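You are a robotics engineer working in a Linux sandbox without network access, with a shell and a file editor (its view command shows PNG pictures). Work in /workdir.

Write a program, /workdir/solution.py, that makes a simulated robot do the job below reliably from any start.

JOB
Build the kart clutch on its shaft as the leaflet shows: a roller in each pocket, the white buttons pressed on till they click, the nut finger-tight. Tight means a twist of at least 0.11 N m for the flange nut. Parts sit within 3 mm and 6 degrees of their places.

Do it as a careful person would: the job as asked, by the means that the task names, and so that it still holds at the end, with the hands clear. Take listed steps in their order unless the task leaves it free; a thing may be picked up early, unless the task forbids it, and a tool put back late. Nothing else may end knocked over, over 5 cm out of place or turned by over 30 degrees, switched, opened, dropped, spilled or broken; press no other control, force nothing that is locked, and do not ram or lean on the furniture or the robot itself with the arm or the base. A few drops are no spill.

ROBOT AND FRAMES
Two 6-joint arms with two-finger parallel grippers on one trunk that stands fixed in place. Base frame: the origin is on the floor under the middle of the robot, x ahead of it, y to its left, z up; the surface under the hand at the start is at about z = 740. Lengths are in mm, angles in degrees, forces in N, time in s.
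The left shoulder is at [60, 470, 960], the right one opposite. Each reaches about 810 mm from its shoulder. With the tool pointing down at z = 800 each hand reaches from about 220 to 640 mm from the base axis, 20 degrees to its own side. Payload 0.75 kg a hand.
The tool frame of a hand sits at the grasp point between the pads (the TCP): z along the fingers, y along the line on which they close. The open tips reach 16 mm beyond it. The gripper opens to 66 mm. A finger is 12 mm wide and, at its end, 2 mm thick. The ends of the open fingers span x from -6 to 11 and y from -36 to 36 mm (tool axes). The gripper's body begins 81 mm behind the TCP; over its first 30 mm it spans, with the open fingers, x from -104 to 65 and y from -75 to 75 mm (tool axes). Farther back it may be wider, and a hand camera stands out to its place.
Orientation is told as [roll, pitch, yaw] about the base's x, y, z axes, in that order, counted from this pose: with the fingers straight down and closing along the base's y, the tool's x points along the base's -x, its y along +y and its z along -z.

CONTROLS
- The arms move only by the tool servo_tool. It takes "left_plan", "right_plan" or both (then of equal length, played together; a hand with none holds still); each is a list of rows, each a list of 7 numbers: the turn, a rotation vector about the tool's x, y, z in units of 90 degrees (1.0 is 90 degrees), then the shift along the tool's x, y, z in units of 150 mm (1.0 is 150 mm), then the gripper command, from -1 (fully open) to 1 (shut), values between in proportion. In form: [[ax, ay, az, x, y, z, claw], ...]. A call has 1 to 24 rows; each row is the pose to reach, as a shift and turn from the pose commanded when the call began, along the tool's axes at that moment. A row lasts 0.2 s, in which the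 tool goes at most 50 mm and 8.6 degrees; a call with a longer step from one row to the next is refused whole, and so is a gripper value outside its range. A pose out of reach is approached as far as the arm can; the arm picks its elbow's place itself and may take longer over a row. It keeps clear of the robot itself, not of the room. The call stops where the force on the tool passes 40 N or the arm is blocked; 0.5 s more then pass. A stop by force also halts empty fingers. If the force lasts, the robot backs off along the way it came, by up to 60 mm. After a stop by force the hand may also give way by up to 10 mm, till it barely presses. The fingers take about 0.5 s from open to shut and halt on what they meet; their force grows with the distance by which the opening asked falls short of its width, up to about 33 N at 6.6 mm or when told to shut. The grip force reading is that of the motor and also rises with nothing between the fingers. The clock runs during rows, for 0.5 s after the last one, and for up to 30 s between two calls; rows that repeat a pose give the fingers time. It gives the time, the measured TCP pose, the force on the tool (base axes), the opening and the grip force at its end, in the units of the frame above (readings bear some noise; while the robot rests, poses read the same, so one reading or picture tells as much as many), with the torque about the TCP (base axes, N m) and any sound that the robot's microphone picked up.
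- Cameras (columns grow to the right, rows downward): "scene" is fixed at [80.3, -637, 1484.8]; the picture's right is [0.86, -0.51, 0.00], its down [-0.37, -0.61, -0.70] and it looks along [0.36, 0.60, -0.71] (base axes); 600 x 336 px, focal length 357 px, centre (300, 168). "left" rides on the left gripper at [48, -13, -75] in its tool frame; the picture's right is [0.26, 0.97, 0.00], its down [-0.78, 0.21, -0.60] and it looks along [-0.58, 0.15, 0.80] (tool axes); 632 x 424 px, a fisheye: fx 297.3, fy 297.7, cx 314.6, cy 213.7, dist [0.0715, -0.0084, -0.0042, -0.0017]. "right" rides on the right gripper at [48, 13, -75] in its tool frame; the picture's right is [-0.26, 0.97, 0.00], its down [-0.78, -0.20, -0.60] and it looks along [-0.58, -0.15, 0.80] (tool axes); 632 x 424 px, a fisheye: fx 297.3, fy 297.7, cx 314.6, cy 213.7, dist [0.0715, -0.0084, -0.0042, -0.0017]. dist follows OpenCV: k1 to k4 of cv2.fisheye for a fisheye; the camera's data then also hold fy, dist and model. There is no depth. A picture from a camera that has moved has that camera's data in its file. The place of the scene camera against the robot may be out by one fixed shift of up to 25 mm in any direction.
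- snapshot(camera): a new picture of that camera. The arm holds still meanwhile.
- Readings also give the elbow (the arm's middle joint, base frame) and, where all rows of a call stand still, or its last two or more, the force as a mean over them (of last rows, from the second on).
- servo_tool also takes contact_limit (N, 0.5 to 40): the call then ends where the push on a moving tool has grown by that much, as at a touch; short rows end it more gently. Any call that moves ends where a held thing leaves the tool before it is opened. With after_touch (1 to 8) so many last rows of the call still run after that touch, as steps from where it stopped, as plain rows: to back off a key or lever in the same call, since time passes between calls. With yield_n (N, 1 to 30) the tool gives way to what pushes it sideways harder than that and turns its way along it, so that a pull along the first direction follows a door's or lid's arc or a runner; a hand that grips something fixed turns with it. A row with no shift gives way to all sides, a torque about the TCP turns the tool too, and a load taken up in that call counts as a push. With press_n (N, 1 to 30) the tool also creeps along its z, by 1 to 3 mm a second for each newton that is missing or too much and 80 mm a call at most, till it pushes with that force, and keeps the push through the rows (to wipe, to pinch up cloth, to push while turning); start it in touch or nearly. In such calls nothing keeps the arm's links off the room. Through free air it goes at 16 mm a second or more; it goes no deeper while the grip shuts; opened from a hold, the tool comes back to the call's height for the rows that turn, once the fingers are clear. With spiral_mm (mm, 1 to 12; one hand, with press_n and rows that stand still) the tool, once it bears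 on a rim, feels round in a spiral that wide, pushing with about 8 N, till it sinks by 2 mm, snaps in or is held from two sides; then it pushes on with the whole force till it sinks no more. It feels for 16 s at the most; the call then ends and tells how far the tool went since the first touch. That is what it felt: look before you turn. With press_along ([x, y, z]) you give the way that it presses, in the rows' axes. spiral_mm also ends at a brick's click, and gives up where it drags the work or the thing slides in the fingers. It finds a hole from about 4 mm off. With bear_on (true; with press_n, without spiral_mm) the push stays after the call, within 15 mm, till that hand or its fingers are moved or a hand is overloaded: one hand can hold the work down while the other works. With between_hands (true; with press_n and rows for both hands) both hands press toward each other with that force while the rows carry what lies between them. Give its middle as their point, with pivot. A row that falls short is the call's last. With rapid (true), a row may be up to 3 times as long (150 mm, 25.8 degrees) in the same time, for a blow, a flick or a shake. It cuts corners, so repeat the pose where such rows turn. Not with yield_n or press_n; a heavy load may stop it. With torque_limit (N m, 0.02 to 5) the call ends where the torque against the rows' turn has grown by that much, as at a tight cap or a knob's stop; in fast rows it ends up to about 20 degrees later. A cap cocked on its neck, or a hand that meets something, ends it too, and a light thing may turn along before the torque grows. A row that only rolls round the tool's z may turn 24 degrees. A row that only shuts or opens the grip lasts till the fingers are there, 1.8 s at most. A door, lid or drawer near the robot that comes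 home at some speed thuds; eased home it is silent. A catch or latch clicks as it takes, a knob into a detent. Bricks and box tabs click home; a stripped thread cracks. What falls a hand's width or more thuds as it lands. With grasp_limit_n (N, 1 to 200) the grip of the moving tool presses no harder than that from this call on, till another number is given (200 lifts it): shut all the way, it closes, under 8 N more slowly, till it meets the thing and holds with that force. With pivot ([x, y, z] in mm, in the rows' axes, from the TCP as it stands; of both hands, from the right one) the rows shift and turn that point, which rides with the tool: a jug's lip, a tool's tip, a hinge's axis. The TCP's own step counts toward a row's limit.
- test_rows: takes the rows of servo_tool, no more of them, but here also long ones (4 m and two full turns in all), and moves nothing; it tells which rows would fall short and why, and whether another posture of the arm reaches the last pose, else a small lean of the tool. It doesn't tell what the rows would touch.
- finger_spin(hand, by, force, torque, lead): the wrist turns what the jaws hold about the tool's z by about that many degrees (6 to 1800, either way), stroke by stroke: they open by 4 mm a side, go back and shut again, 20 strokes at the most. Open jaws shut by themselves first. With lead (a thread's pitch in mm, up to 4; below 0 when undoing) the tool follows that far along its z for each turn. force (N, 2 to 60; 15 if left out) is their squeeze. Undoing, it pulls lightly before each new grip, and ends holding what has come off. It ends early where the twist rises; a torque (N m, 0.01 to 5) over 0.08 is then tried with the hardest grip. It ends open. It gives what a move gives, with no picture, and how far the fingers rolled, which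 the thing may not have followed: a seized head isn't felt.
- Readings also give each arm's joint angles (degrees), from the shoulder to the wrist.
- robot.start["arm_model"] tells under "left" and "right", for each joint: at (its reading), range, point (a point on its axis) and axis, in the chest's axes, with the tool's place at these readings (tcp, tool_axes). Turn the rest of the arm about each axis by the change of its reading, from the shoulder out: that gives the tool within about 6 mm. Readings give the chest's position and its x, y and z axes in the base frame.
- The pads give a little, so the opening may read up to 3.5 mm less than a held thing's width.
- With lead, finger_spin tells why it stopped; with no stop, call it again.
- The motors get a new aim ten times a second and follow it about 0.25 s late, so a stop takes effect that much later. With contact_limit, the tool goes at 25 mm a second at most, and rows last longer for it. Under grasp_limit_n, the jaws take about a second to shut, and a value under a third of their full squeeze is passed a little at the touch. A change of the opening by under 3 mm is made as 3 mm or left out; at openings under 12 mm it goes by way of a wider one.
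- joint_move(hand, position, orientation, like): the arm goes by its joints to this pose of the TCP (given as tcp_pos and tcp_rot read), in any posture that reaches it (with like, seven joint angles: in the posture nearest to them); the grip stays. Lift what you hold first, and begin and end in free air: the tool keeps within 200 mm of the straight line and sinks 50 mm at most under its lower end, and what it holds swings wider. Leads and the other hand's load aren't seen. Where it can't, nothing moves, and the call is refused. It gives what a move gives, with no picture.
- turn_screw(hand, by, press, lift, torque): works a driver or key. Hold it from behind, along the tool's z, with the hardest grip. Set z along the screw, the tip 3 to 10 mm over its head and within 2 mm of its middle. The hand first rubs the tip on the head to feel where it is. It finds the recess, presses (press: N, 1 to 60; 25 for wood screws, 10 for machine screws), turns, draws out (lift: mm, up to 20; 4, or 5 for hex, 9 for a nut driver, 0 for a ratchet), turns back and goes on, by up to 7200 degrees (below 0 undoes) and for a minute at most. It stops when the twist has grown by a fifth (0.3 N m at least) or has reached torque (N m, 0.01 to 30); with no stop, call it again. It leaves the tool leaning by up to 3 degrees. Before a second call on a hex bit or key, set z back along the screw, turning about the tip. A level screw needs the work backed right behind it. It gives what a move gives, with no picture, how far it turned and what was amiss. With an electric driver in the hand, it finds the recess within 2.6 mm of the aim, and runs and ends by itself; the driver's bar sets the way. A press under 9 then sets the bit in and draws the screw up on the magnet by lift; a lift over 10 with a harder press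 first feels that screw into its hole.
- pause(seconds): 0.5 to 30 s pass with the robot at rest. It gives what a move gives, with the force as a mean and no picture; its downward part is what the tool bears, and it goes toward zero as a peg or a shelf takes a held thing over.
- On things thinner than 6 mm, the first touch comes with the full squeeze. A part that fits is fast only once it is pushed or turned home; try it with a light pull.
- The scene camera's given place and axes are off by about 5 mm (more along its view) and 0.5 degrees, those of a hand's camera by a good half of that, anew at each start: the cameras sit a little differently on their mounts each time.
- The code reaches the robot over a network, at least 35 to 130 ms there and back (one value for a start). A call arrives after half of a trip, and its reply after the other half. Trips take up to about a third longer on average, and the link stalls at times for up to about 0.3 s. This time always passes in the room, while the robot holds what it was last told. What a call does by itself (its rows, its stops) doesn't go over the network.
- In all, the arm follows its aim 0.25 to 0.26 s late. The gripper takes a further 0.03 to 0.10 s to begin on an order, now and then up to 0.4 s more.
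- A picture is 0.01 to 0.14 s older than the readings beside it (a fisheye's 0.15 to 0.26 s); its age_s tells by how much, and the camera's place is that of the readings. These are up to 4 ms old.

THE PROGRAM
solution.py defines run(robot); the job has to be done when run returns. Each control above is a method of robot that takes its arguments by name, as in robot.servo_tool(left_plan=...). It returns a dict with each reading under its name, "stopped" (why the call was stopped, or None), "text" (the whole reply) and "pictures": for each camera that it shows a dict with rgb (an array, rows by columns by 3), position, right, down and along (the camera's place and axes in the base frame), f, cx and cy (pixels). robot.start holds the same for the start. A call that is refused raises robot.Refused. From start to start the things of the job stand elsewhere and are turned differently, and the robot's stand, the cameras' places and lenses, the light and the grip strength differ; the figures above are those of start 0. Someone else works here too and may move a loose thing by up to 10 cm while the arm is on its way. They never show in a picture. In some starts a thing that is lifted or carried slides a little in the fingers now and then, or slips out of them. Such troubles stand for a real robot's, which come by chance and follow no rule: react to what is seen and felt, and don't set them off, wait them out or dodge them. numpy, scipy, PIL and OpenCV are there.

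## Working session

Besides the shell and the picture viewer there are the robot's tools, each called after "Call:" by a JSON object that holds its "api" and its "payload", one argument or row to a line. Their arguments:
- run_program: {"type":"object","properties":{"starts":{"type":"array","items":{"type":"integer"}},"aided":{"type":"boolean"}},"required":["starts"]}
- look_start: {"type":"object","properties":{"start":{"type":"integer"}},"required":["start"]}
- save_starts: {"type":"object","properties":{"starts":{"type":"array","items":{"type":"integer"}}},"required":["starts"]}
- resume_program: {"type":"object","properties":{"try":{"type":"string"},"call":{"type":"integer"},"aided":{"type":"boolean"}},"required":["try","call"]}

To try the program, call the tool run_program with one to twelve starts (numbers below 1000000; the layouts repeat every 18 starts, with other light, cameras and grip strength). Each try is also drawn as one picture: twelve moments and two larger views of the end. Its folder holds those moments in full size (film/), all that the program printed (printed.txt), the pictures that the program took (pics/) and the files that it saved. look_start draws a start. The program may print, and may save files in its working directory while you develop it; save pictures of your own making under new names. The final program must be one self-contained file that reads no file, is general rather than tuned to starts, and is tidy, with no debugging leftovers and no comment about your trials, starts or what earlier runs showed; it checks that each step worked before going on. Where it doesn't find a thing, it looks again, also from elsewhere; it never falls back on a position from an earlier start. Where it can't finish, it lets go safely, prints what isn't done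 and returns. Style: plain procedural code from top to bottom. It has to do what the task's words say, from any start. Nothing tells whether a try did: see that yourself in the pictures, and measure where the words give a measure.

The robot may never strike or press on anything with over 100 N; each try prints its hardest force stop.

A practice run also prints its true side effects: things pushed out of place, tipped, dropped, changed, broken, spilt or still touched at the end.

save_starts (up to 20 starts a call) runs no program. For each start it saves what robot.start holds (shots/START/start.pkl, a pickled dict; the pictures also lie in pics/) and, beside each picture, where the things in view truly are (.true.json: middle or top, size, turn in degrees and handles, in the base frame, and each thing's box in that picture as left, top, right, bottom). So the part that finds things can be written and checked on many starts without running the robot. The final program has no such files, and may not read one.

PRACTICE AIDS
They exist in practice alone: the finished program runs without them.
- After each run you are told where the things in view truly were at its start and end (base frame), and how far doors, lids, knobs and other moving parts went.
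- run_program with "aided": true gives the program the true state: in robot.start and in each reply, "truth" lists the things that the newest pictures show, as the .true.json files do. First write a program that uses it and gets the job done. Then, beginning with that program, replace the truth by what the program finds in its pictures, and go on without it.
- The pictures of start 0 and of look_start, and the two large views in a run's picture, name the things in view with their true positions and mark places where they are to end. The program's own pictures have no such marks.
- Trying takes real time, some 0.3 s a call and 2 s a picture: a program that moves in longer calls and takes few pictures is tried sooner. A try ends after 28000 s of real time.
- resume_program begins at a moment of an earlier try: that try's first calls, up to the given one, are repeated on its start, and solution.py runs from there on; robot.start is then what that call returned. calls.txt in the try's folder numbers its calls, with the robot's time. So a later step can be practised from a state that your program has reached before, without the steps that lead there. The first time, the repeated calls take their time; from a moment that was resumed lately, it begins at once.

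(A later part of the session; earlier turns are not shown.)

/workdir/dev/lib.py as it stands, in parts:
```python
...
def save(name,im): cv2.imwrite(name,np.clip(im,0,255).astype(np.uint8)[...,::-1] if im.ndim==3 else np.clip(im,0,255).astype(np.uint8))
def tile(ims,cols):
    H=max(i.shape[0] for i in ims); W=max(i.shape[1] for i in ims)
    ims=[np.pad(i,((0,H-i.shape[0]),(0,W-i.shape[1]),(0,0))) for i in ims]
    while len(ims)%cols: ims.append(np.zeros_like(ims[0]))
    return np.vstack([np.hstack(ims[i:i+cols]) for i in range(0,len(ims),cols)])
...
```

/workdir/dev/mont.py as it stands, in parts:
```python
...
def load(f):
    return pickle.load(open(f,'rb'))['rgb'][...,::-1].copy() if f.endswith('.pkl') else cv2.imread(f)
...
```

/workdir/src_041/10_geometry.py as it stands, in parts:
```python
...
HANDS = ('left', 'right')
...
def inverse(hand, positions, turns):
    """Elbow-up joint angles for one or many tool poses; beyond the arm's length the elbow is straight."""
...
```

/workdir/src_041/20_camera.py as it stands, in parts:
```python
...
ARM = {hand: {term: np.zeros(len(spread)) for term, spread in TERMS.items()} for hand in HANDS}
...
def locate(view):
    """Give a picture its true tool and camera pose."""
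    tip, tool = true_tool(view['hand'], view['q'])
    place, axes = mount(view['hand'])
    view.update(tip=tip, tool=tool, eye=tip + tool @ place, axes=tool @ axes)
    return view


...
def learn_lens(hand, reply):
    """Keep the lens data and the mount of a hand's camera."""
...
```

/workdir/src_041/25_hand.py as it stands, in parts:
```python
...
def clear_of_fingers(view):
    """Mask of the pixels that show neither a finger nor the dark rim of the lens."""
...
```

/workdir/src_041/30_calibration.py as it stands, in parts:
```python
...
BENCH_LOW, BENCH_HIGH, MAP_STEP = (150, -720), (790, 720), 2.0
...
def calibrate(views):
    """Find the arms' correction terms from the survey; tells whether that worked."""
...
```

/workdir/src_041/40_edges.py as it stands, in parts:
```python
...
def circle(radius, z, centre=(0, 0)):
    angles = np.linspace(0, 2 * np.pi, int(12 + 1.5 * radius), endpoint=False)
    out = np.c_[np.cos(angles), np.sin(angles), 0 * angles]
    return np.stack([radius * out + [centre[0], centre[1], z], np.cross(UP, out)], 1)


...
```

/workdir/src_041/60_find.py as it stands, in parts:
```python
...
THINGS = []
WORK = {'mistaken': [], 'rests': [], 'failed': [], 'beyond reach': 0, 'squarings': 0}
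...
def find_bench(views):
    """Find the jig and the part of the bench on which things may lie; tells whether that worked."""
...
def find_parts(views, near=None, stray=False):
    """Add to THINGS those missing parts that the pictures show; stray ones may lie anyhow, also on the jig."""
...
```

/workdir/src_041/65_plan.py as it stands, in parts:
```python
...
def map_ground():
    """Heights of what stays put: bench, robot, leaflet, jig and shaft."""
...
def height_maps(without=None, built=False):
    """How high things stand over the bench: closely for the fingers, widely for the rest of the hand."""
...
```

```bash
cd /workdir; for f in dev/tplan2.py dev/tmem.py dev/t11q.py dev/tstray.py dev/lib.py; do echo "=== $f"; head -60 $f; done; ls runs/042_start226 runs/042_start226/pics | head -30; ls *.sh; cat build.sh; nproc
```

```text
=== dev/tplan2.py
exec(open('/workdir/dev/lib.py').read())
ims=[]
for d in SURV:
    ARM.update(pickle.load(open(d+'/arm.pkl','rb'))); W,T=pickle.load(open(d+'/world.pkl','rb')); WORK.update(W); THINGS[:]=T; map_ground()
    for t in THINGS:
        if t['kind']=='roller': t['rest']=t['position']
    im=cv2.applyColorMap(np.clip((height_maps()[0]-740)**0.5*16,0,255).astype(np.uint8),cv2.COLORMAP_JET)[...,::-1].copy()
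    for t in THINGS:
        g=grips_for(t); maps=height_maps(t); c=grip_costs(g,[(t['position'],t['turn'])],35,maps)
        if c.min()>3:
            flat=(np.full_like(maps[0],740),)*2
            c2=grip_costs(g,[(t['position'],t['turn'])],35,flat); c3=grip_costs(g,[(t['position'],t['turn'])],35,(maps[0],flat[1]))
            near=min((gap(t['position'],o['position'])-KINDS[o['kind']][1],o['kind']) for o in THINGS if o is not t)
            print(d[-7:],t['kind'],t['position'][:2].round(),[int(gap(t['position'],SHOULDER[h])) for h in HANDS],'%.1f flat %.1f fingers only %.1f'%(c.min(),c2.min(),c3.min()),'near %.0f %s'%near)
            cv2.circle(im,tuple(((t['position'][:2]-BENCH_LOW)/2)[::-1].astype(int).tolist()),14,(255,255,255),2)
    im=np.ascontiguousarray(im[::-1,::-1]); cv2.putText(im,d[-7:],(5,30),0,1,(255,255,255),2); ims.append(cv2.resize(im,None,fx=0.6,fy=0.6,interpolation=cv2.INTER_AREA))
save('/tmp/a.png',tile(ims,3))
=== dev/tmem.py
exec(open('/workdir/dev/lib.py').read()); exec(open('/workdir/src/90_run.py').read())
import resource
def dbg(*a): pass
mem('start'); V=load_run('runs/013_start2',0,62)[:16]; mem('loaded')
calibrate(V); mem('cal'); find_bench(V); map_ground(); mem('bench'); find_parts(V); mem('parts')
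for k in ('fixed sheave','roller','button','nut'):
    t=loose(k)[0]; s=seats_for(k); plan_direct(t,s); mem('direct '+k); plan_detour(t,s); mem('detour '+k)
=== dev/t11q.py
exec(open('/workdir/dev/lib.py').read())
def dbg(*a): pass
rail = lattice(np.linspace(-22, 22, 7), np.linspace(-75, 75, 21), np.linspace(-102, -76, 4))
for d,s,vn in (('036_start227',109,113),('036_start245',93,96),('036_start263',146,149)):
    globals().update(pickle.load(open('runs/%s/s%d.pkl'%(d,s),'rb')))
    v=load_view('runs/%s/v%03d.pkl'%(d,vn))
    b=max(loose('button'),key=lambda t:t['position'][0]); sight(v,b,3)
    mid,ax=b['position'],b['turn'][:,2]; facing=azimuth(ax)
    print(d,mid,facing,ARM['right']['offset'])
    def parts(x,W):
        shift,askew,lean,tilt=x
        turn=rot(tilt*heading(facing+askew))@tool_turn(facing+askew,lean)
        F=both_fingers(W)@turn.T; c=(turn@(FINGER_TIP+[5,0,0]))
        # the mid corner on the line through the axis along the tilted 'down'
        n=np.cross(turn[:,1],heading(facing+askew)); n*=np.sign(n[2])
        p=mid+shift*ax-c; depth=(p[2]+F[:,2].min()-TABLE)/n[2]; p=p-depth*n
        q=joints_for('right',p,turn)
        def dj(P):
            o=np.abs(P-WORK['axis']); return (o-[*JIG_SIZE/2,JIG_HEIGHT]).max(1).min(), np.maximum(np.linalg.norm(o[:,:2],axis=1)-8.5,o[:,2]-SHAFT_TOP).min()
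        B=p+np.vstack([HAND_BODY,rail])@turn.T
        return dict(q1=q[1],cam=dj(B)[0],shaft=dj(B)[1],fing=dj(p+F)[0],table=B[:,2].min()-TABLE,depth=depth)
    for W,Q in ((19,69.6),(19,70.1),(16,70.1),(16,70.4)):
      for sh in (-5,-2,0):
        def f(x):
            r=parts([sh,*x],W); return -min(r['cam']-1,r['shaft']-1,r['fing']+1,r['table']-2,10*(Q-r['q1'])+1,r['depth']+0.5)
        o=differential_evolution(f,[(-25,25),(20,58),(0,40)],seed=0,maxiter=40,popsize=12,polish=False)
        print('  W',W,'Q',Q,'shift',sh,o.x,'%.1f'%-o.fun,{k:round(float(x),1) for k,x in parts([sh,*o.x],W).items()})
=== dev/tstray.py
# offline: stray search on recorded seek views.  args run:call:kind
exec(open('/workdir/dev/lib.py').read())
import re
_d=dbg
for d in sorted(glob.glob('runs/%s_start*'%sys.argv[1])):
    dbg=lambda *a:None
    V=load_run(d,0,61); find_bench(V); opn=WORK['open']
    for l in open(d+'/dbg.txt'):
        m=re.match(r'(\d+) TIPPED (\w+)',l)
        if not m: continue
        c,kind=int(m[1]),m[2]; S=pickle.load(open(d+'/s%d.pkl'%c,'rb')); WORK.update(S['WORK'],open=opn); ARM.update(S['ARM'])
        p=[t['position'] for t in S['THINGS'] if t['lost']][0]; THINGS[:]=[t for t in S['THINGS'] if not t['lost']]
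        V=load_run(d,c+1,c+12)[:3]; out=[]; dbg=lambda *a:out.append('%s %.0f %.2f %.2f'%(a[2][:2].round(),a[3],a[4],a[5])) if a[1]==kind else 0
        find_parts(V,p,True); print(d[-2:],kind,l.split('[(')[-1].strip(),'|',' ; '.join(out))
=== dev/lib.py
import glob, pickle, sys, time
for f in sorted(glob.glob('/workdir/src/[1-8]*.py')): exec(compile(open(f).read(),f,'exec'))
def dbg(*a): print(*a)
np.set_printoptions(precision=2,suppress=True,linewidth=170)
def oldview(f):
    p=pickle.load(open(f,'rb')); h=p['h']
    if 'lens' not in ARM[h]: learn_lens(h,{'pictures':{h:p},h+'_tcp_rot':p['rot'],h+'_tcp_pos':p['tcp']})
    v=dict(hand=h,q=p['q'],rgb=p['rgb'],width=p['width'],name=f.split('/')[-1][:-4])
    v['clear']=cv2.erode((blur(p['rgb'].max(2),2)>8).astype(np.uint8),disc(4))
    return locate(v)
def showcal():
    for h in HANDS: print(h,{k:np.round(ARM[h][k],2).tolist() for k in TERMS})
def save(name,im): cv2.imwrite(name,np.clip(im,0,255).astype(np.uint8)[...,::-1] if im.ndim==3 else np.clip(im,0,255).astype(np.uint8))
def tile(ims,cols):
    H=max(i.shape[0] for i in ims); W=max(i.shape[1] for i in ims)
    ims=[np.pad(i,((0,H-i.shape[0]),(0,W-i.shape[1]),(0,0))) for i in ims]
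    while len(ims)%cols: ims.append(np.zeros_like(ims[0]))
    return np.vstack([np.hstack(ims[i:i+cols]) for i in range(0,len(ims),cols)])
def rays_of(view,uv):
    L=ARM[view['hand']]['lens']; xy=(np.asarray(uv,float).reshape(-1,2)-L['centre'])/L['focal']; rd=np.linalg.norm(xy,axis=1)
    th=np.linspace(0,1.4,2000); t=np.interp(rd,th*np.polyval(np.r_[L['dist'][::-1],1],th**2),th)
    return np.c_[xy*(np.sin(t)/np.maximum(rd,1e-9))[:,None],np.cos(t)]@view['axes'].T
def gam(im,g=0.7): return 255*(np.clip(im,0,255)/255.)**g
def rect_h(v,c,z,half,s=6):
    a=np.arange(-half*s,half*s+1)/s; X,Y=np.meshgrid(a,a,indexing='ij')
    return sample(v['rgb'],project(v,np.dstack([c[0]+X,c[1]+Y,z+0*X])),cv2.INTER_CUBIC).astype(np.float32)
def rect_v(v,c,z0,z1,half,s=6,ticks=True):
    side=unit(np.cross(UP,at_height(c,0)-at_height(v['eye'],0)))
    Z,U=np.meshgrid(np.arange(z1*s,z0*s,-1)/s,np.arange(-half*s,half*s+1)/s,indexing='ij')
    im=np.ascontiguousarray(gam(sample(v['rgb'],project(v,at_height(c,0)+U[...,None]*side+Z[...,None]*UP),cv2.INTER_CUBIC)).astype(np.uint8))
    for z in range(int(z0),int(z1)):
        if z%5==0: cv2.line(im,(0,int((z1-z)*s)),(8,int((z1-z)*s)),(0,0,255),1); cv2.putText(im,str(z-740),(9,int((z1-z)*s)+4),0,0.35,(0,0,255),1)
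    for u in range(-half,half+1):
        cv2.line(im,((u+half)*s,0),((u+half)*s,9 if u%5==0 else 4),(0,0,255),1)
    return im
def circ(c,r,z,n=90):
    a=np.linspace(0,2*np.pi,n,endpoint=False); return np.c_[c[0]+r*np.cos(a),c[1]+r*np.sin(a),np.full(n,z)]
def draw(v,curves,box,s=4,g=0.7):
    x0,y0,x1,y1=box; im=np.ascontiguousarray(cv2.resize(gam(v['rgb'][y0:y1,x0:x1],g).astype(np.uint8),None,fx=s,fy=s,interpolation=cv2.INTER_CUBIC))
    for P in curves:
        for p in (project(v,P)-[x0,y0]+0.5)*s-0.5: cv2.circle(im,(int(round(p[0])),int(round(p[1]))),1,(255,0,0),-1)
    return im
def around(v,P,half):
    u=project(v,np.array(P,float)).round().astype(int); x0=int(np.clip(u[0]-half,0,632-2*half)); y0=int(np.clip(u[1]-half,0,424-2*half)); return (x0,y0,x0+2*half,y0+2*half)
def old4(n,h):
    p=pickle.load(open('/workdir/runs/004_start0/'+n+'.pkl','rb')); R=Rotation.from_euler('xyz',p['rot'],degrees=True).as_matrix()@TOOL_DOWN
    v=dict(hand=h,q=inverse(h,np.array(p['tcp']),R),rgb=p['rgb'],width=p['width'],name=n); v['clear']=np.ones((424,632),np.uint8); return locate(v)
def rect_l(v,c,yaw,z,u0,u1,w,s=10,g=0.8):
    U,W=np.meshgrid(np.arange(u0*s,u1*s+1)/s,np.arange(-w*s,w*s+1)/s)
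    P=at_height(c,z)+U[...,None]*heading(yaw)+W[...,None]*heading(yaw-90)
    im=np.ascontiguousarray(gam(sample(v['rgb'],project(v,P),cv2.INTER_CUBIC),g).astype(np.uint8))
    for u in range(int(u0),int(u1)+1):
        x=int((u-u0)*s); cv2.line(im,(x,0),(x,8 if u%5==0 else 4),(0,0,255),1)
        if u%10==0: cv2.putText(im,str(u),(x-6,20),0,0.35,(0,0,255),1)
    for u in range(-w,w+1): cv2.line(im,(0,int((u+w)*s)),(8 if u%5==0 else 4,int((u+w)*s)),(0,0,255),1)
    return im
def load_run(d,lo=0,hi=9999):
    ARM.update(pickle.load(open(d+'/arm.pkl','rb'))); out=[]
    for f in sorted(glob.glob(d+'/v*.pkl')):
        if lo<=int(f.split('/v')[-1][:-4])<=hi: out.append(load_view(f))
runs/042_start226:
calls.txt
film
film.png
pics
printed.txt
solution.py

runs/042_start226/pics:
000_left.json
000_left.png
000_right.json
000_right.png
000_scene.json
000_scene.png
011_left.json
011_left.png
015_left.json
015_left.png
020_left.json
020_left.png
024_left.json
024_left.png
028_left.json
028_left.png
033_left.json
033_left.png
037_left.json
037_left.png
041_left.json
build.sh
final.sh
#!/bin/sh
# usage: build.sh [dev files...]
cd /workdir; cat src/*.py "$@" > solution.py; python3 -m py_compile solution.py
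2
```

```bash
cd /workdir; cat src/55_survey.py; sed -n 1,140p src/25_hand.py; grep -n "def strain" -A22 solution.py; grep -n "def rough_joints" -A40 solution.py
```

```text
# ---------------------------------------------------------------- looking round

SURVEY = np.array([[27, 41, 46, 21, 86, -109], [2, 23, 72, -21, 84, -89], [8, 28, 70, -17, 118, -12],
                   [0, 32, 60, 14, 118, 21], [18, 32, 62, 18, 117, 2], [35, 38, 47, 17, 77, 90],
                   [45, 32, 66, -10, 62, 40], [11, -7, 112, 17, 89, 7]], float)
PARKED = np.array([0.0, -10, 100, 0, 90, 0])


def sided(hand, q):
    """The right arm's joint vector mirrored for the left."""
    return q * MIRROR if hand == 'left' else q


PARK = {hand: sided(hand, PARKED) for hand in HANDS}


def look(robot, hand):
    """A picture from a hand at rest, with its true pose."""
    rest(robot, hand)
    picture = robot.snapshot(camera=hand)['pictures'][hand]
    view = locate({'hand': hand, 'q': ARM[hand]['q'], 'width': ARM[hand]['width'], 'rgb': picture['rgb']})
    view['clear'] = clear_of_fingers(view)
    return view


def survey(robot, swing=0):
    """Pictures of the whole bench from both hands, the arms swung by this angle."""
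    views = []
    for hand in HANDS:
        ARM[hand]['claw'] = -1.0
        follow(robot, hand, [PARK[hand]])
    for hand in HANDS:
        for q in SURVEY + [swing, 0, 0, 0, 0, 0]:
            follow(robot, hand, [sided(hand, q)])
            views.append(look(robot, hand))
        follow(robot, hand, [PARK[hand]])
    return views


def masked(view, points):
    """The picture without what these points enclose."""
    hidden = np.zeros_like(view['clear'])
    cv2.fillConvexPoly(hidden, cv2.convexHull(project(view, points).round().astype(np.int32)), 1)
    return dict({key: view[key] for key in ('hand', 'rgb', 'eye', 'axes')},
                clear=view['clear'] * (1 - cv2.dilate(hidden, disc(3))))


# ---------------------------------------------------------------- the hand's shape

def lattice(xs, ys, zs):
    return np.array([[x, y, z] for x in xs for y in ys for z in zs], float)


FINGER_TIP = np.array([3.0, 0.6, 15.8])
HAND_BODY = np.vstack([lattice((-22, 0, 22), np.linspace(-75, 75, 8), (-76,)),
                       lattice((-22, 22), np.linspace(-75, 75, 8), (-102,)),
                       lattice((42, 63), (-22, 0, 22), (-72, -92)),
                       lattice((-108, -85, -62, -38), (-24, 0, 24), (-100, -135)),
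                       lattice((-28, 28), (-26, 0, 26), (-125, -150, -175, -200))])


def finger_points(width, side):
    """Points on one finger, in the tool frame."""
    return np.array([[x, FINGER_TIP[1] + side * (width / 2 + y), FINGER_TIP[2] - depth]
                     for depth in (0, 4, 9, 15, 22, 30, 42, 56, 72, 90)
                     for x in np.linspace(-2 - 0.39 * min(depth, 58), 8 + 0.3 * min(depth, 62), 3)
                     for y in (0.14 * depth, 2 + 0.44 * min(depth, 60))])


def clear_of_fingers(view):
    """Mask of the pixels that show neither a finger nor the dark rim of the lens."""
    hand = view['hand']
    place, axes = mount(hand)
    hidden = np.zeros(view['rgb'].shape[:2], np.uint8)
    for side in (-1, 1):
        pixels = to_pixels(hand, (finger_points(view['width'], side) - place) @ axes).reshape(-1, 6, 2)
        for near, far in zip(pixels, pixels[1:]):
            cv2.fillConvexPoly(hidden, cv2.convexHull(np.vstack([near, far]).round().astype(np.int32)), 1)
    hidden = cv2.dilate(hidden, disc(4))
    lens = ARM[hand]['lens']
    rows, columns = np.indices(hidden.shape)
    off_axis = np.hypot(columns - lens['centre'][0], rows - lens['centre'][1]) / lens['focal'][0]
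    clear = ((hidden == 0) & (off_axis < 1.1)).astype(np.uint8)
    return cv2.copyMakeBorder(clear[3:-3, 3:-3], 3, 3, 3, 3, cv2.BORDER_CONSTANT)


559:def strain(q):
560-    """How near joint vectors come to the joints' ends; infinite beyond them."""
561-    margins = np.minimum(q - JOINT_LOW, JOINT_HIGH - q) / [30, 15, 35, 30, 20, 30]
562-    return np.where(margins.min(-1) > 0, (np.maximum(1 - margins, 0) ** 2).sum(-1), np.inf)
563-
564-
565-def lag_terms(hand, q, ways):
566-    return np.c_[np.ones(6), weight_torque(hand, q), ways]
567-
568-
569-def aim_for(hand, q, ways=np.zeros(6)):
570-    """The aim that brings the joints to q when they arrive moving in the given ways."""
571-    return q + (ARM[hand]['lag'] * lag_terms(hand, q, ways)).sum(1)
572-
573-
574-def learn_lag(hand, wanted, ways):
575-    """Kalman step on the lag of each joint that was meant to move."""
576-    arm = ARM[hand]
577-    for k, terms in enumerate(lag_terms(hand, wanted, ways)):
578-        if ways[k]:
579-            doubt = arm['doubt'][k] + np.diag([0.08, 0, 0.03]) ** 2
580-            gain = doubt @ terms / (terms @ doubt @ terms + 0.09 ** 2)
581-            change = arm['lag'][k] + gain * np.clip(wanted[k] - arm['q'][k], -0.6, 0.6) - LAG_START[k]
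168:def rough_joints(hand, positions, turns):
169-    """Joint readings for one or many true tool poses, leaving out the sag."""
170-    arm = ARM[hand]
171-    base = rot(arm['base_turn'])
172-    positions = SHOULDER[hand] + (positions - SHOULDER[hand] - arm['base_shift']) @ base
173-    return inverse(hand, positions, base.T @ turns) - arm['offset']
174-
175-
176-def joints_for(hand, position, turn):
177-    """Joint readings at which the tool truly has this pose."""
178-    q = rough_joints(hand, position, turn)
179-    return q - ARM[hand]['sag'] * weight_torque(hand, q)
180-
181-
182-def mount(hand):
183-    """The camera's place and axes in the tool frame."""
184-    arm = ARM[hand]
185-    place, axes = arm['lens']['mount']
186-    return place + arm['mount_shift'], rot(arm['mount_turn']) @ axes
187-
188-
189-def locate(view):
190-    """Give a picture its true tool and camera pose."""
191-    tip, tool = true_tool(view['hand'], view['q'])
192-    place, axes = mount(view['hand'])
193-    view.update(tip=tip, tool=tool, eye=tip + tool @ place, axes=tool @ axes)
194-    return view
195-
196-
197-# ---------------------------------------------------------------- pictures
198-
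199-def learn_lens(hand, reply):
200-    """Keep the lens data and the mount of a hand's camera."""
201-    picture = reply['pictures'][hand]
202-    tool = Rotation.from_euler('xyz', reply[hand + '_tcp_rot'], degrees=True).as_matrix() @ TOOL_DOWN
203-    axes = np.array([picture['right'], picture['down'], picture['along']]).T
204-    ARM[hand]['lens'] = {
205-        'focal': np.array([picture['f'], picture.get('fy', picture['f'])]),
206-        'centre': np.array([picture['cx'], picture['cy']]),
207-        'dist': np.array(picture['dist']) if 'dist' in picture else None,
208-        'mount': (tool.T @ (np.array(picture['position']) - reply[hand + '_tcp_pos']),
```

```bash
cd /workdir; cat runs/042_start226/pics/011_left.json; echo; ls runs/042_start226/pics/*.png | tail -22; sed -n 208,230p solution.py; grep -n "def wake_arms" -A25 solution.py; grep -n "def find_bench" -A50 solution.py; grep -n "^JOINT_LOW\|^JOINT_HIGH\|^SHOULDER" -A1 solution.py; grep -n "def inverse" -A22 solution.py
```

```text
{"position": [560.1, 216.0, 1031.6], "right": [0.8594, -0.4901, 0.1461], "down": [-0.3756, -0.4112, 0.8306], "along": [-0.347, -0.7687, -0.5374], "f": 297.3, "cx": 314.6, "cy": 213.7, "fy": 297.7, "dist": [0.0715, -0.0084, -0.0042, -0.0017], "model": "fisheye", "age_s": 0.211}
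runs/042_start226/pics/565_right.png
runs/042_start226/pics/571_right.png
runs/042_start226/pics/576_right.png
runs/042_start226/pics/585_right.png
runs/042_start226/pics/599_right.png
runs/042_start226/pics/603_right.png
runs/042_start226/pics/610_right.png
runs/042_start226/pics/614_right.png
runs/042_start226/pics/628_right.png
runs/042_start226/pics/631_right.png
runs/042_start226/pics/637_right.png
runs/042_start226/pics/645_right.png
runs/042_start226/pics/650_right.png
runs/042_start226/pics/656_right.png
runs/042_start226/pics/661_right.png
runs/042_start226/pics/671_right.png
runs/042_start226/pics/678_right.png
runs/042_start226/pics/681_right.png
runs/042_start226/pics/684_right.png
runs/042_start226/pics/691_right.png
runs/042_start226/pics/694_right.png
runs/042_start226/pics/697_right.png
        'mount': (tool.T @ (np.array(picture['position']) - reply[hand + '_tcp_pos']),
                  Rotation.from_matrix(tool.T @ axes).as_matrix())}


def to_pixels(hand, local):
    """Pixels of points given in the camera's axes."""
    lens = ARM[hand]['lens']
    side = np.maximum(np.hypot(local[..., 0], local[..., 1]), 1e-9)
    angle = np.arctan2(side, local[..., 2])
    if lens['dist'] is None:
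        radius = np.tan(np.minimum(angle, 1.5))
    else:
        angle = np.minimum(angle, 1.4)
        radius = angle * np.polyval(np.r_[lens['dist'][::-1], 1], angle ** 2)
    return lens['centre'] + lens['focal'] * local[..., :2] * (radius / side)[..., None]


def project(view, points):
    return to_pixels(view['hand'], (points - view['eye']) @ view['axes'])


def sample(image, pixels, interpolation=cv2.INTER_LINEAR):
    """Values of an image at an array of pixel positions; zero outside."""
687:def wake_arms(robot):
688-    """Take the first readings and give both arms a known aim."""
689-    take_readings(robot.start)
690-    for hand in HANDS:
691-        learn_lens(hand, robot.start)
692-        spread = np.abs(LAG_START) * 0.25 + [0.1, 0, 0]
693-        ARM[hand].update(claw=-1.0, lag=LAG_START.copy(), doubt=np.array([np.diag(s ** 2) for s in spread]))
694-    for hand in HANDS:
695-        reset_aim(robot, hand)
696-
697-
698-# ---------------------------------------------------------------- looking round
699-
700-SURVEY = np.array([[27, 41, 46, 21, 86, -109], [2, 23, 72, -21, 84, -89], [8, 28, 70, -17, 118, -12],
701-                   [0, 32, 60, 14, 118, 21], [18, 32, 62, 18, 117, 2], [35, 38, 47, 17, 77, 90],
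702-                   [45, 32, 66, -10, 62, 40], [11, -7, 112, 17, 89, 7]], float)
703-PARKED = np.array([0.0, -10, 100, 0, 90, 0])
704-
705-
706-def sided(hand, q):
707-    """The right arm's joint vector mirrored for the left."""
708-    return q * MIRROR if hand == 'left' else q
709-
710-
711-PARK = {hand: sided(hand, PARKED) for hand in HANDS}
712-
964:def find_bench(views):
965-    """Find the jig and the part of the bench on which things may lie; tells whether that worked."""
966-    for hand in HANDS:
967-        ARM[hand]['wood'] = np.median([wood_colour(view) for view in views if view['hand'] == hand], axis=0)
968-    grid = level_grid(BENCH_LOW, BENCH_HIGH, TABLE + 8, MAP_STEP)
969-    tints, seen = tint_map(views, grid)
970-    if not find_jig(views, tints, grid):
971-        return False
972-    wood = ((np.abs(tints) < [0.6, 0.1, 0.18]).all(2) & seen).astype(np.uint8)
973-    boxes = cv2.connectedComponentsWithStats(cv2.morphologyEx(wood, cv2.MORPH_OPEN, disc(6)))[2]
974-    left, _, wide, _, _ = boxes[1 + boxes[1:, 4].argmax()]
975-    bench = (WORK['leaflet'] == 0) & (grid[..., 0] > ROBOT_FRONT + 6)
976-    bench[:, :left + 4] = bench[:, left + wide - 4:] = False
977-    offsets = np.abs(grid - WORK['axis'])[..., :2]
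978-    WORK['free'] = bench & (offsets > JIG_SIZE / 2).any(2)
979-    WORK['open'] = bench & (np.linalg.norm(offsets, axis=2) > 34) & (np.linalg.norm(offsets - BOLT, axis=2) > 14)
980-    return True
981-
982-
983-def find_parts(views, near=None, stray=False):
984-    """Add to THINGS those missing parts that the pictures show; stray ones may lie anyhow, also on the jig."""
985-    grid = level_grid(BENCH_LOW, BENCH_HIGH, TABLE + 8, MAP_STEP)
986-    low, high = (tint_map(views, grid + z * UP)[0] for z in (0, 12))
987-    area = WORK['open' if stray else 'free'] & (near is None or np.linalg.norm((grid - near)[..., :2], axis=2) < 190)
988-    for kind in KINDS:
989-        missing = KINDS[kind][0] - sum(thing['kind'] == kind for thing in THINGS)
990-        if missing > 0:
991-            scores = blob_scores(high if kind == 'roller' else low, grid, kind, *KINDS[kind][5])
992-            if stray and kind in TILTS:
993-                scores = np.maximum(scores, 0.9 * blob_scores(low if kind == 'roller' else high, grid, kind, 0, 7))
994-            if kind in ('nut', 'idler', 'spacer'):  # the shade of the robot's base has their tint
995-                scores[grid[..., 0] < ROBOT_FRONT + 24] *= 0.6
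996-            THINGS.extend(spot(views, scores * (area & outside(grid, THINGS)), grid, kind, missing, stray))
997-    racked = [thing['position'] for thing in loose('roller') if abs(thing['position'][2] - TABLE - RACK_HEIGHT - 9) < 1]
998-    if len(racked) > 2:
999-        WORK['rests'] += [place for place in racked if all(gap(place, known) > 8 for known in WORK['rests'])]
1000-
1001-
1002-def loose(kind):
1003-    return [thing for thing in THINGS if thing['kind'] == kind and not thing['fitted'] and not thing['lost']]
1004-
1005-
1006-def fitted(kind):
1007-    return [thing for thing in THINGS if thing['kind'] == kind and thing['fitted']]
1008-
1009-
1010-# ---------------------------------------------------------------- room for the hand
1011-
1012-# The large parts as stacks of discs: (radius, top).
1013-DISCS = {'fixed sheave': [(52, 6), (30, 12), (12, 58)], 'sliding sheave': [(52, 20), (16.5, 32)],
1014-         'ramp plate': [(50, 4), (15, 16)]}
77:SHOULDER = {'left': np.array([60.0, 470.0, 959.6]), 'right': np.array([60.0, -470.0, 959.6])}
78-UPPER_ARM = np.array([60.0, 0.0, 300.0])
--
531:JOINT_LOW = np.array([-150, -60, 20, -160, 16, -168])
532:JOINT_HIGH = np.array([150, 69, 160, 160, 122, 168])
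533-LAG_START = np.array([[0, 0, 0.28], [0, -0.11, 0.55], [0, -0.08, 0.5],
110:def inverse(hand, positions, turns):
111-    """Elbow-up joint angles for one or many tool poses; beyond the arm's length the elbow is straight."""
112-    wrist = positions - HAND_LENGTH * turns[..., 2] - SHOULDER[hand]
113-    upper, crank = np.linalg.norm(UPPER_ARM), np.arctan2(UPPER_ARM[0], UPPER_ARM[2])
114-    span = np.clip(np.linalg.norm(wrist, axis=-1), 60, upper + FOREARM - 0.01)
115-    lift = np.arccos((upper ** 2 + span ** 2 - FOREARM ** 2) / (2 * upper * span))
116-    q0 = np.arctan2(wrist[..., 1], wrist[..., 0])
117-    q1 = np.arctan2(np.hypot(wrist[..., 0], wrist[..., 1]), wrist[..., 2]) - lift - crank
118-    q2 = np.arccos((span ** 2 - upper ** 2 - FOREARM ** 2) / (2 * upper * FOREARM)) + crank
119-    rest = Rotation.from_euler('ZY', np.stack([q0, q1 + q2], -1)).inv().as_matrix() @ turns
120-    return np.degrees(np.stack([q0, q1, q2, np.arctan2(rest[..., 1, 2], rest[..., 0, 2]),
121-                                np.arccos(np.clip(rest[..., 2, 2], -1, 1)),
122-                                np.arctan2(rest[..., 2, 1], -rest[..., 2, 0])], -1))
123-
124-
125-def weight_torque(hand, q):
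126-    """Rough torque of the arm's weight and its load about each joint, in N m."""
127-    tip, tool, axes, pivots = chain(hand, q)
128-    shoulder, elbow, wrist = pivots[1:4]
129-    places = np.array([(shoulder + elbow) / 2, (elbow + wrist) / 2, wrist, wrist + 90 * tool[:, 2],
130-                       tip + 10 * tool[:, 2]])
131-    masses = np.array([1.2, 1.0, 0.6, 0.7, LOAD[hand]])
132-    carried = np.arange(6)[:, None] <= np.array([1, 2, 4, 5, 5])
```

```bash
cd /workdir; grep -n "def screw_on" -B45 -A60 solution.py; grep -n "def seats_for" -A25 solution.py; cat dev/full.py | head -80
```

```text
1723-    seated = support > 0.3 and position[2] < seat[2] + 4
1724-    if seated:
1725-        thing.update({'started': True} if thing['kind'] == 'nut' else {'position': seat, 'fitted': True})
1726-    return seated
1727-
1728-
1729-def thread_on(robot, hand, seat):
1730-    """Lower the held ring over the shaft to its seat."""
1731-    thing, axis = HELD[hand], WORK['axis']
1732-    stages = np.array(STAGES[thing['kind']])
1733-    hover(robot, hand, axis + (SHAFT_TOP + 10) * UP, seat[1])
1734-    bring(robot, hand, in_tool(hand), axis + (SHAFT_TOP + 6) * UP, 0.9, 2.5)
1735-    left = work_down(robot, hand, in_tool(hand), seat[0], stages - stages[-1], 4.5)
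1736-    if left + stages[-1] > SHAFT_TOP - 4.5:
1737-        raise RuntimeError('the %s does not go over the shaft' % thing['kind'])
1738-    let_go(robot, hand)
1739-    if not check_on_shaft(robot, hand, thing):
1740-        raise RuntimeError('the %s is not down on its seat' % thing['kind'])
1741-
1742-
1743-def start_nut(robot, hand, seat):
1744-    """Set the held nut on the top of the thread."""
1745-    top = WORK['axis'] + (SHAFT_TOP - 1) * UP
1746-    hover(robot, hand, top + 10 * UP, seat[1])
1747-    bring(robot, hand, in_tool(hand), top + 6 * UP, 0.6, 2)
1748-    work_down(robot, hand, in_tool(hand), top - 4 * UP, [4], 9)
1749-    feel_round(robot, hand, in_tool(hand), 2)
1750-    if gap(held_pose(hand)[0], top) > 4.5:
1751-        raise RuntimeError('the nut does not sit on the thread')
1752-
1753-
1754-def twist_nut(robot, hand, centre, turn, stroke):
1755-    """Turn the held nut by one stroke; tells whether the twist stopped it again and again."""
1756-    done, halts = 0, 0
1757-    while halts < 3:
1758-        step = min(stroke - done, 30) if halts else stroke - done
1759-        ran = follow(robot, hand, arc(hand, in_tool(hand), centre - 1 * UP, rot_z(-done) @ turn, -step), 0.9, False,
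1760-                     torque_limit=NUT_TORQUE)
1761-        if ran and done + step > stroke - 1:
1762-            return False
1763-        before, done = done, -rotvec(pose(hand)[1] @ turn.T)[2]
1764-        halts = 0 if ran else halts + 1 if done - before < 15 else 1
1765-    return True
1766-
1767-
1768:def screw_on(robot, hand, seat):
1769-    """Start the held nut on the thread and turn it, stroke by stroke, until it is tight."""
1770-    nut = HELD[hand]
1771-    if not nut.get('started'):
1772-        start_nut(robot, hand, seat)
1773-    foot, turn = in_tool(hand), tool_for(nut['grip'], *seat)[1]
1774-    centre = (held_pose(hand)[0] + at_height(WORK['axis'], held_pose(hand)[0][2])) / 2
1775-    nut.update(started=True, position=centre.copy())
1776-    lowest = centre[2] - 6 if seat[0][2] == TABLE + STAGES['nut'][-1] else TABLE + STAGES['nut'][-1]
1777-    stroke = 120 if np.isfinite(strain(arc(hand, foot, centre, turn, -120))).all() else 60
1778-    for _ in range(2200 // stroke):
1779-        tight = twist_nut(robot, hand, centre, turn, stroke)
1780-        if tight:
1781-            break
1782-        HELD[hand] = None
1783-        set_grip(robot, hand, 29)
1784-        centre[2] = max(centre[2] - stroke / 360 * NUT_PITCH, lowest)
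1785-        follow(robot, hand, arc(hand, foot, centre, rot_z(-stroke) @ turn, stroke), 1.4, False)
1786-        bring(robot, hand, foot, centre, 1.2, 1.2)
1787-        if set_grip(robot, hand, 0) > 21.5:
1788-            centre[2], lowest = centre[2] + 1.2, lowest + 1.2
1789-        HELD[hand] = nut
1790-    let_go(robot, hand)
1791-    seated = check_on_shaft(robot, hand, nut)
1792-    nut.update(fitted=seated and tight, started=seated or tight)
1793-    if not nut['fitted']:
1794-        raise RuntimeError('the nut has not run down tight')
1795-
1796-
1797-# ---------------------------------------------------------------- rollers and buttons
1798-
1799-# radius and height on the sliding sheave of a part's middle, and the angles at which there is a place for it
1800-SHEAVE_PLACES = {'roller': (POCKET_RADIUS, 21.0, POCKETS), 'button': (POST_RADIUS, 34.0, POSTS)}
1801-ROLLER_DROP, WALL_TOP, PIN_LENGTH, HARDEST_PRESS = 3.0, 22.0, 10.0, 37.0
1802-LEAFLET_YAW = 180 - POSTS[0]
1803-
1804-
1805-def sheave():
1806-    """The fitted sliding sheave, or one that stands for it until then."""
1807-    to_come = {'position': WORK['axis'] + STAGES['sliding sheave'][-1] * UP, 'turn': np.eye(3)}
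1808-    return (fitted('sliding sheave') + [to_come])[0]
1809-
1810-
1811-def sheave_place(kind, angle):
1812-    radius, z, _ = SHEAVE_PLACES[kind]
1813-    return sheave()['position'] + sheave()['turn'] @ (radius * heading(angle) + z * UP)
1814-
1815-
1816-def move_sheave(position, turn):
1817-    """Note a new pose of the sheave and of what sits on it."""
1818-    sheave().update(position=position, turn=turn)
1819-    for thing in fitted('roller') + fitted('button'):
1820-        thing['position'] = sheave_place(thing['kind'], thing['angle'])
1821-
1822-
1823-def leaning():
1824-    """The rollers that have tipped over against the wall of their pocket."""
1825-    return [roller for roller in fitted('roller') if roller.get('leans')]
1826-
1827-
1828-def seats_for(kind):
1828:def seats_for(kind):
1829-    """The poses in which the next part of a kind may be fitted."""
1830-    turn = sheave()['turn']
1831-    started = [(thing['position'], thing['turn']) for thing in loose(kind) if thing.get('started')]
1832-    if started:
1833-        return started
1834-    if kind in STAGES:
1835-        yaws = range(0, 360, 120 if kind == 'ramp plate' else 15)
1836-        return [(WORK['axis'] + STAGES[kind][-1] * UP, turn @ rot_z(yaw)) for yaw in yaws]
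1837-    angles = [angle for angle in SHEAVE_PLACES[kind][2] if all(angle != thing['angle'] for thing in fitted(kind))]
1838-    if kind == 'roller':
1839-        angles = [roller['angle'] for roller in leaning()[:1]] or angles
1840-        return [(sheave_place(kind, angle) + ROLLER_DROP * UP, turn @ lying(angle + side) @ rot_z(roll))
1841-                for angle in angles for side in (90, -90) for roll in range(0, 360, 10)]
1842-    return [(sheave_place(kind, angle), rot_z(yaw)) for angle in angles for yaw in range(0, 360, 10)]
1843-
1844-
1845-def sight_sheave(view, angle):
1846-    """Measure the sheave, which may have turned by up to this angle."""
1847-    seat, turn = WORK['axis'] + STAGES['sliding sheave'][-1] * UP, sheave()['turn']
1848-    position, turn, support = fit_pose([view], 'sliding sheave', seat, turn, 3.5 * LEVEL, [angle * UP], 0.02)
1849-    if support > 0.3:
1850-        move_sheave(position, turn)
1851-
1852-
1853-def pocket_pose(angle):

import traceback
_run=run; _advance=advance
def now(robot): return robot.log[-1][3]['t'] if robot.log else 0
def advance(robot,kind):
    keep(robot); t=time.process_time(); n=len(still_to_fit()); _advance(robot,kind)
    if len(still_to_fit())<n: dbg('## done',kind,'cpu %.0f'%(time.process_time()-t),'t',now(robot))
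def run(robot):
    robot=Spy(robot)
    try: _run(robot)
    except Exception as e: dbg(traceback.format_exc()); print('CRASH',repr(e)[:200])
    finally: pickle.dump(robot.log,open('log.pkl','wb')); keep(robot)
```

```bash
cd /workdir; cat > dev/rebuild.py <<'EOF'
# rebuild the survey state of a tidy run from its pictures.  arg: run folder
exec(open('/workdir/dev/lib.py').read()); exec(open('/workdir/src/90_run.py').read())
import json
def dbg(*a): pass
d=sys.argv[1]; S=pickle.load(open('shots/%s/start.pkl'%d.split('start')[-1],'rb'))
for h in HANDS: learn_lens(h,S)
def pic_view(f):
    h=f.split('_')[-1][:-4]; j=json.load(open(f[:-4]+'.json')); place,axes=ARM[h]['lens']['mount']
    R=Rotation.from_matrix(np.array([j['right'],j['down'],j['along']]).T@axes.T).as_matrix(); p=np.array(j['position'])-R@place
    v=locate(dict(hand=h,q=inverse(h,p,R),width=66,rgb=cv2.imread(f)[...,::-1].copy())); v['clear']=clear_of_fingers(v); return v
F=[f for f in sorted(glob.glob(d+'/pics/*.png')) if '/000_' not in f]
V=[pic_view(f) for f in F[:16]]
print(calibrate(V),find_bench(V)); map_ground(); find_parts(V); print(WORK['axis'],[(t['kind'],t['position'].round()) for t in THINGS])
pickle.dump(dict(ARM=ARM,WORK=WORK,THINGS=THINGS),open('/tmp/state_%s.pkl'%d.split('start')[-1],'wb'))
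im=cv2.applyColorMap(np.clip((height_maps()[0]-740)**0.5*16,0,255).astype(np.uint8),cv2.COLORMAP_JET)[...,::-1].copy()
cv2.circle(im,tuple(((np.array([644,-20])-BENCH_LOW)/MAP_STEP)[::-1].astype(int).tolist()),6,(255,255,255),2)
save('/tmp/a.png',tile([np.ascontiguousarray(im[::-1,::-1]),cv2.imread(F[-1])[...,::-1],cv2.imread(F[-2])[...,::-1],cv2.imread(F[-3])[...,::-1]],2))
EOF
ls shots | head -40
```

```text
0
1
10
11
12
13
14
15
16
17
2
3
4
5
6
7
8
9
```

Call:
{"api": "save_starts", "payload": {
  "starts": [226]
}}

```text
shots/226: start.pkl, pics/000_scene.true.json, pics/000_right.true.json, pics/000_left.true.json
```

```bash
cd /workdir; time python3 dev/rebuild.py runs/042_start226
```

```text
True True
[ 492.14 -109.26  740.  ] [('ramp plate', array([ 506., -485.,  740.])), ('sliding sheave', array([515., 286., 740.])), ('fixed sheave', array([490.,  81., 740.])), ('roller', array([ 446., -246.,  757.])), ('roller', array([ 380., -252.,  757.])), ('roller', array([ 398., -314.,  757.])), ('roller', array([ 422., -280.,  757.])), ('roller', array([ 404., -217.,  757.])), ('roller', array([ 356., -287.,  757.])), ('idler', array([353., 222., 740.])), ('spacer', array([265.,  -3., 740.])), ('washer', array([ 602., -128.,  740.])), ('nut', array([592., -19., 740.])), ('button', array([ 609., -495.,  746.])), ('button', array([ 565., -360.,  746.])), ('button', array([366., -87., 746.]))]
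real	0m41.532s
user	0m58.076s
sys	0m2.640s
```

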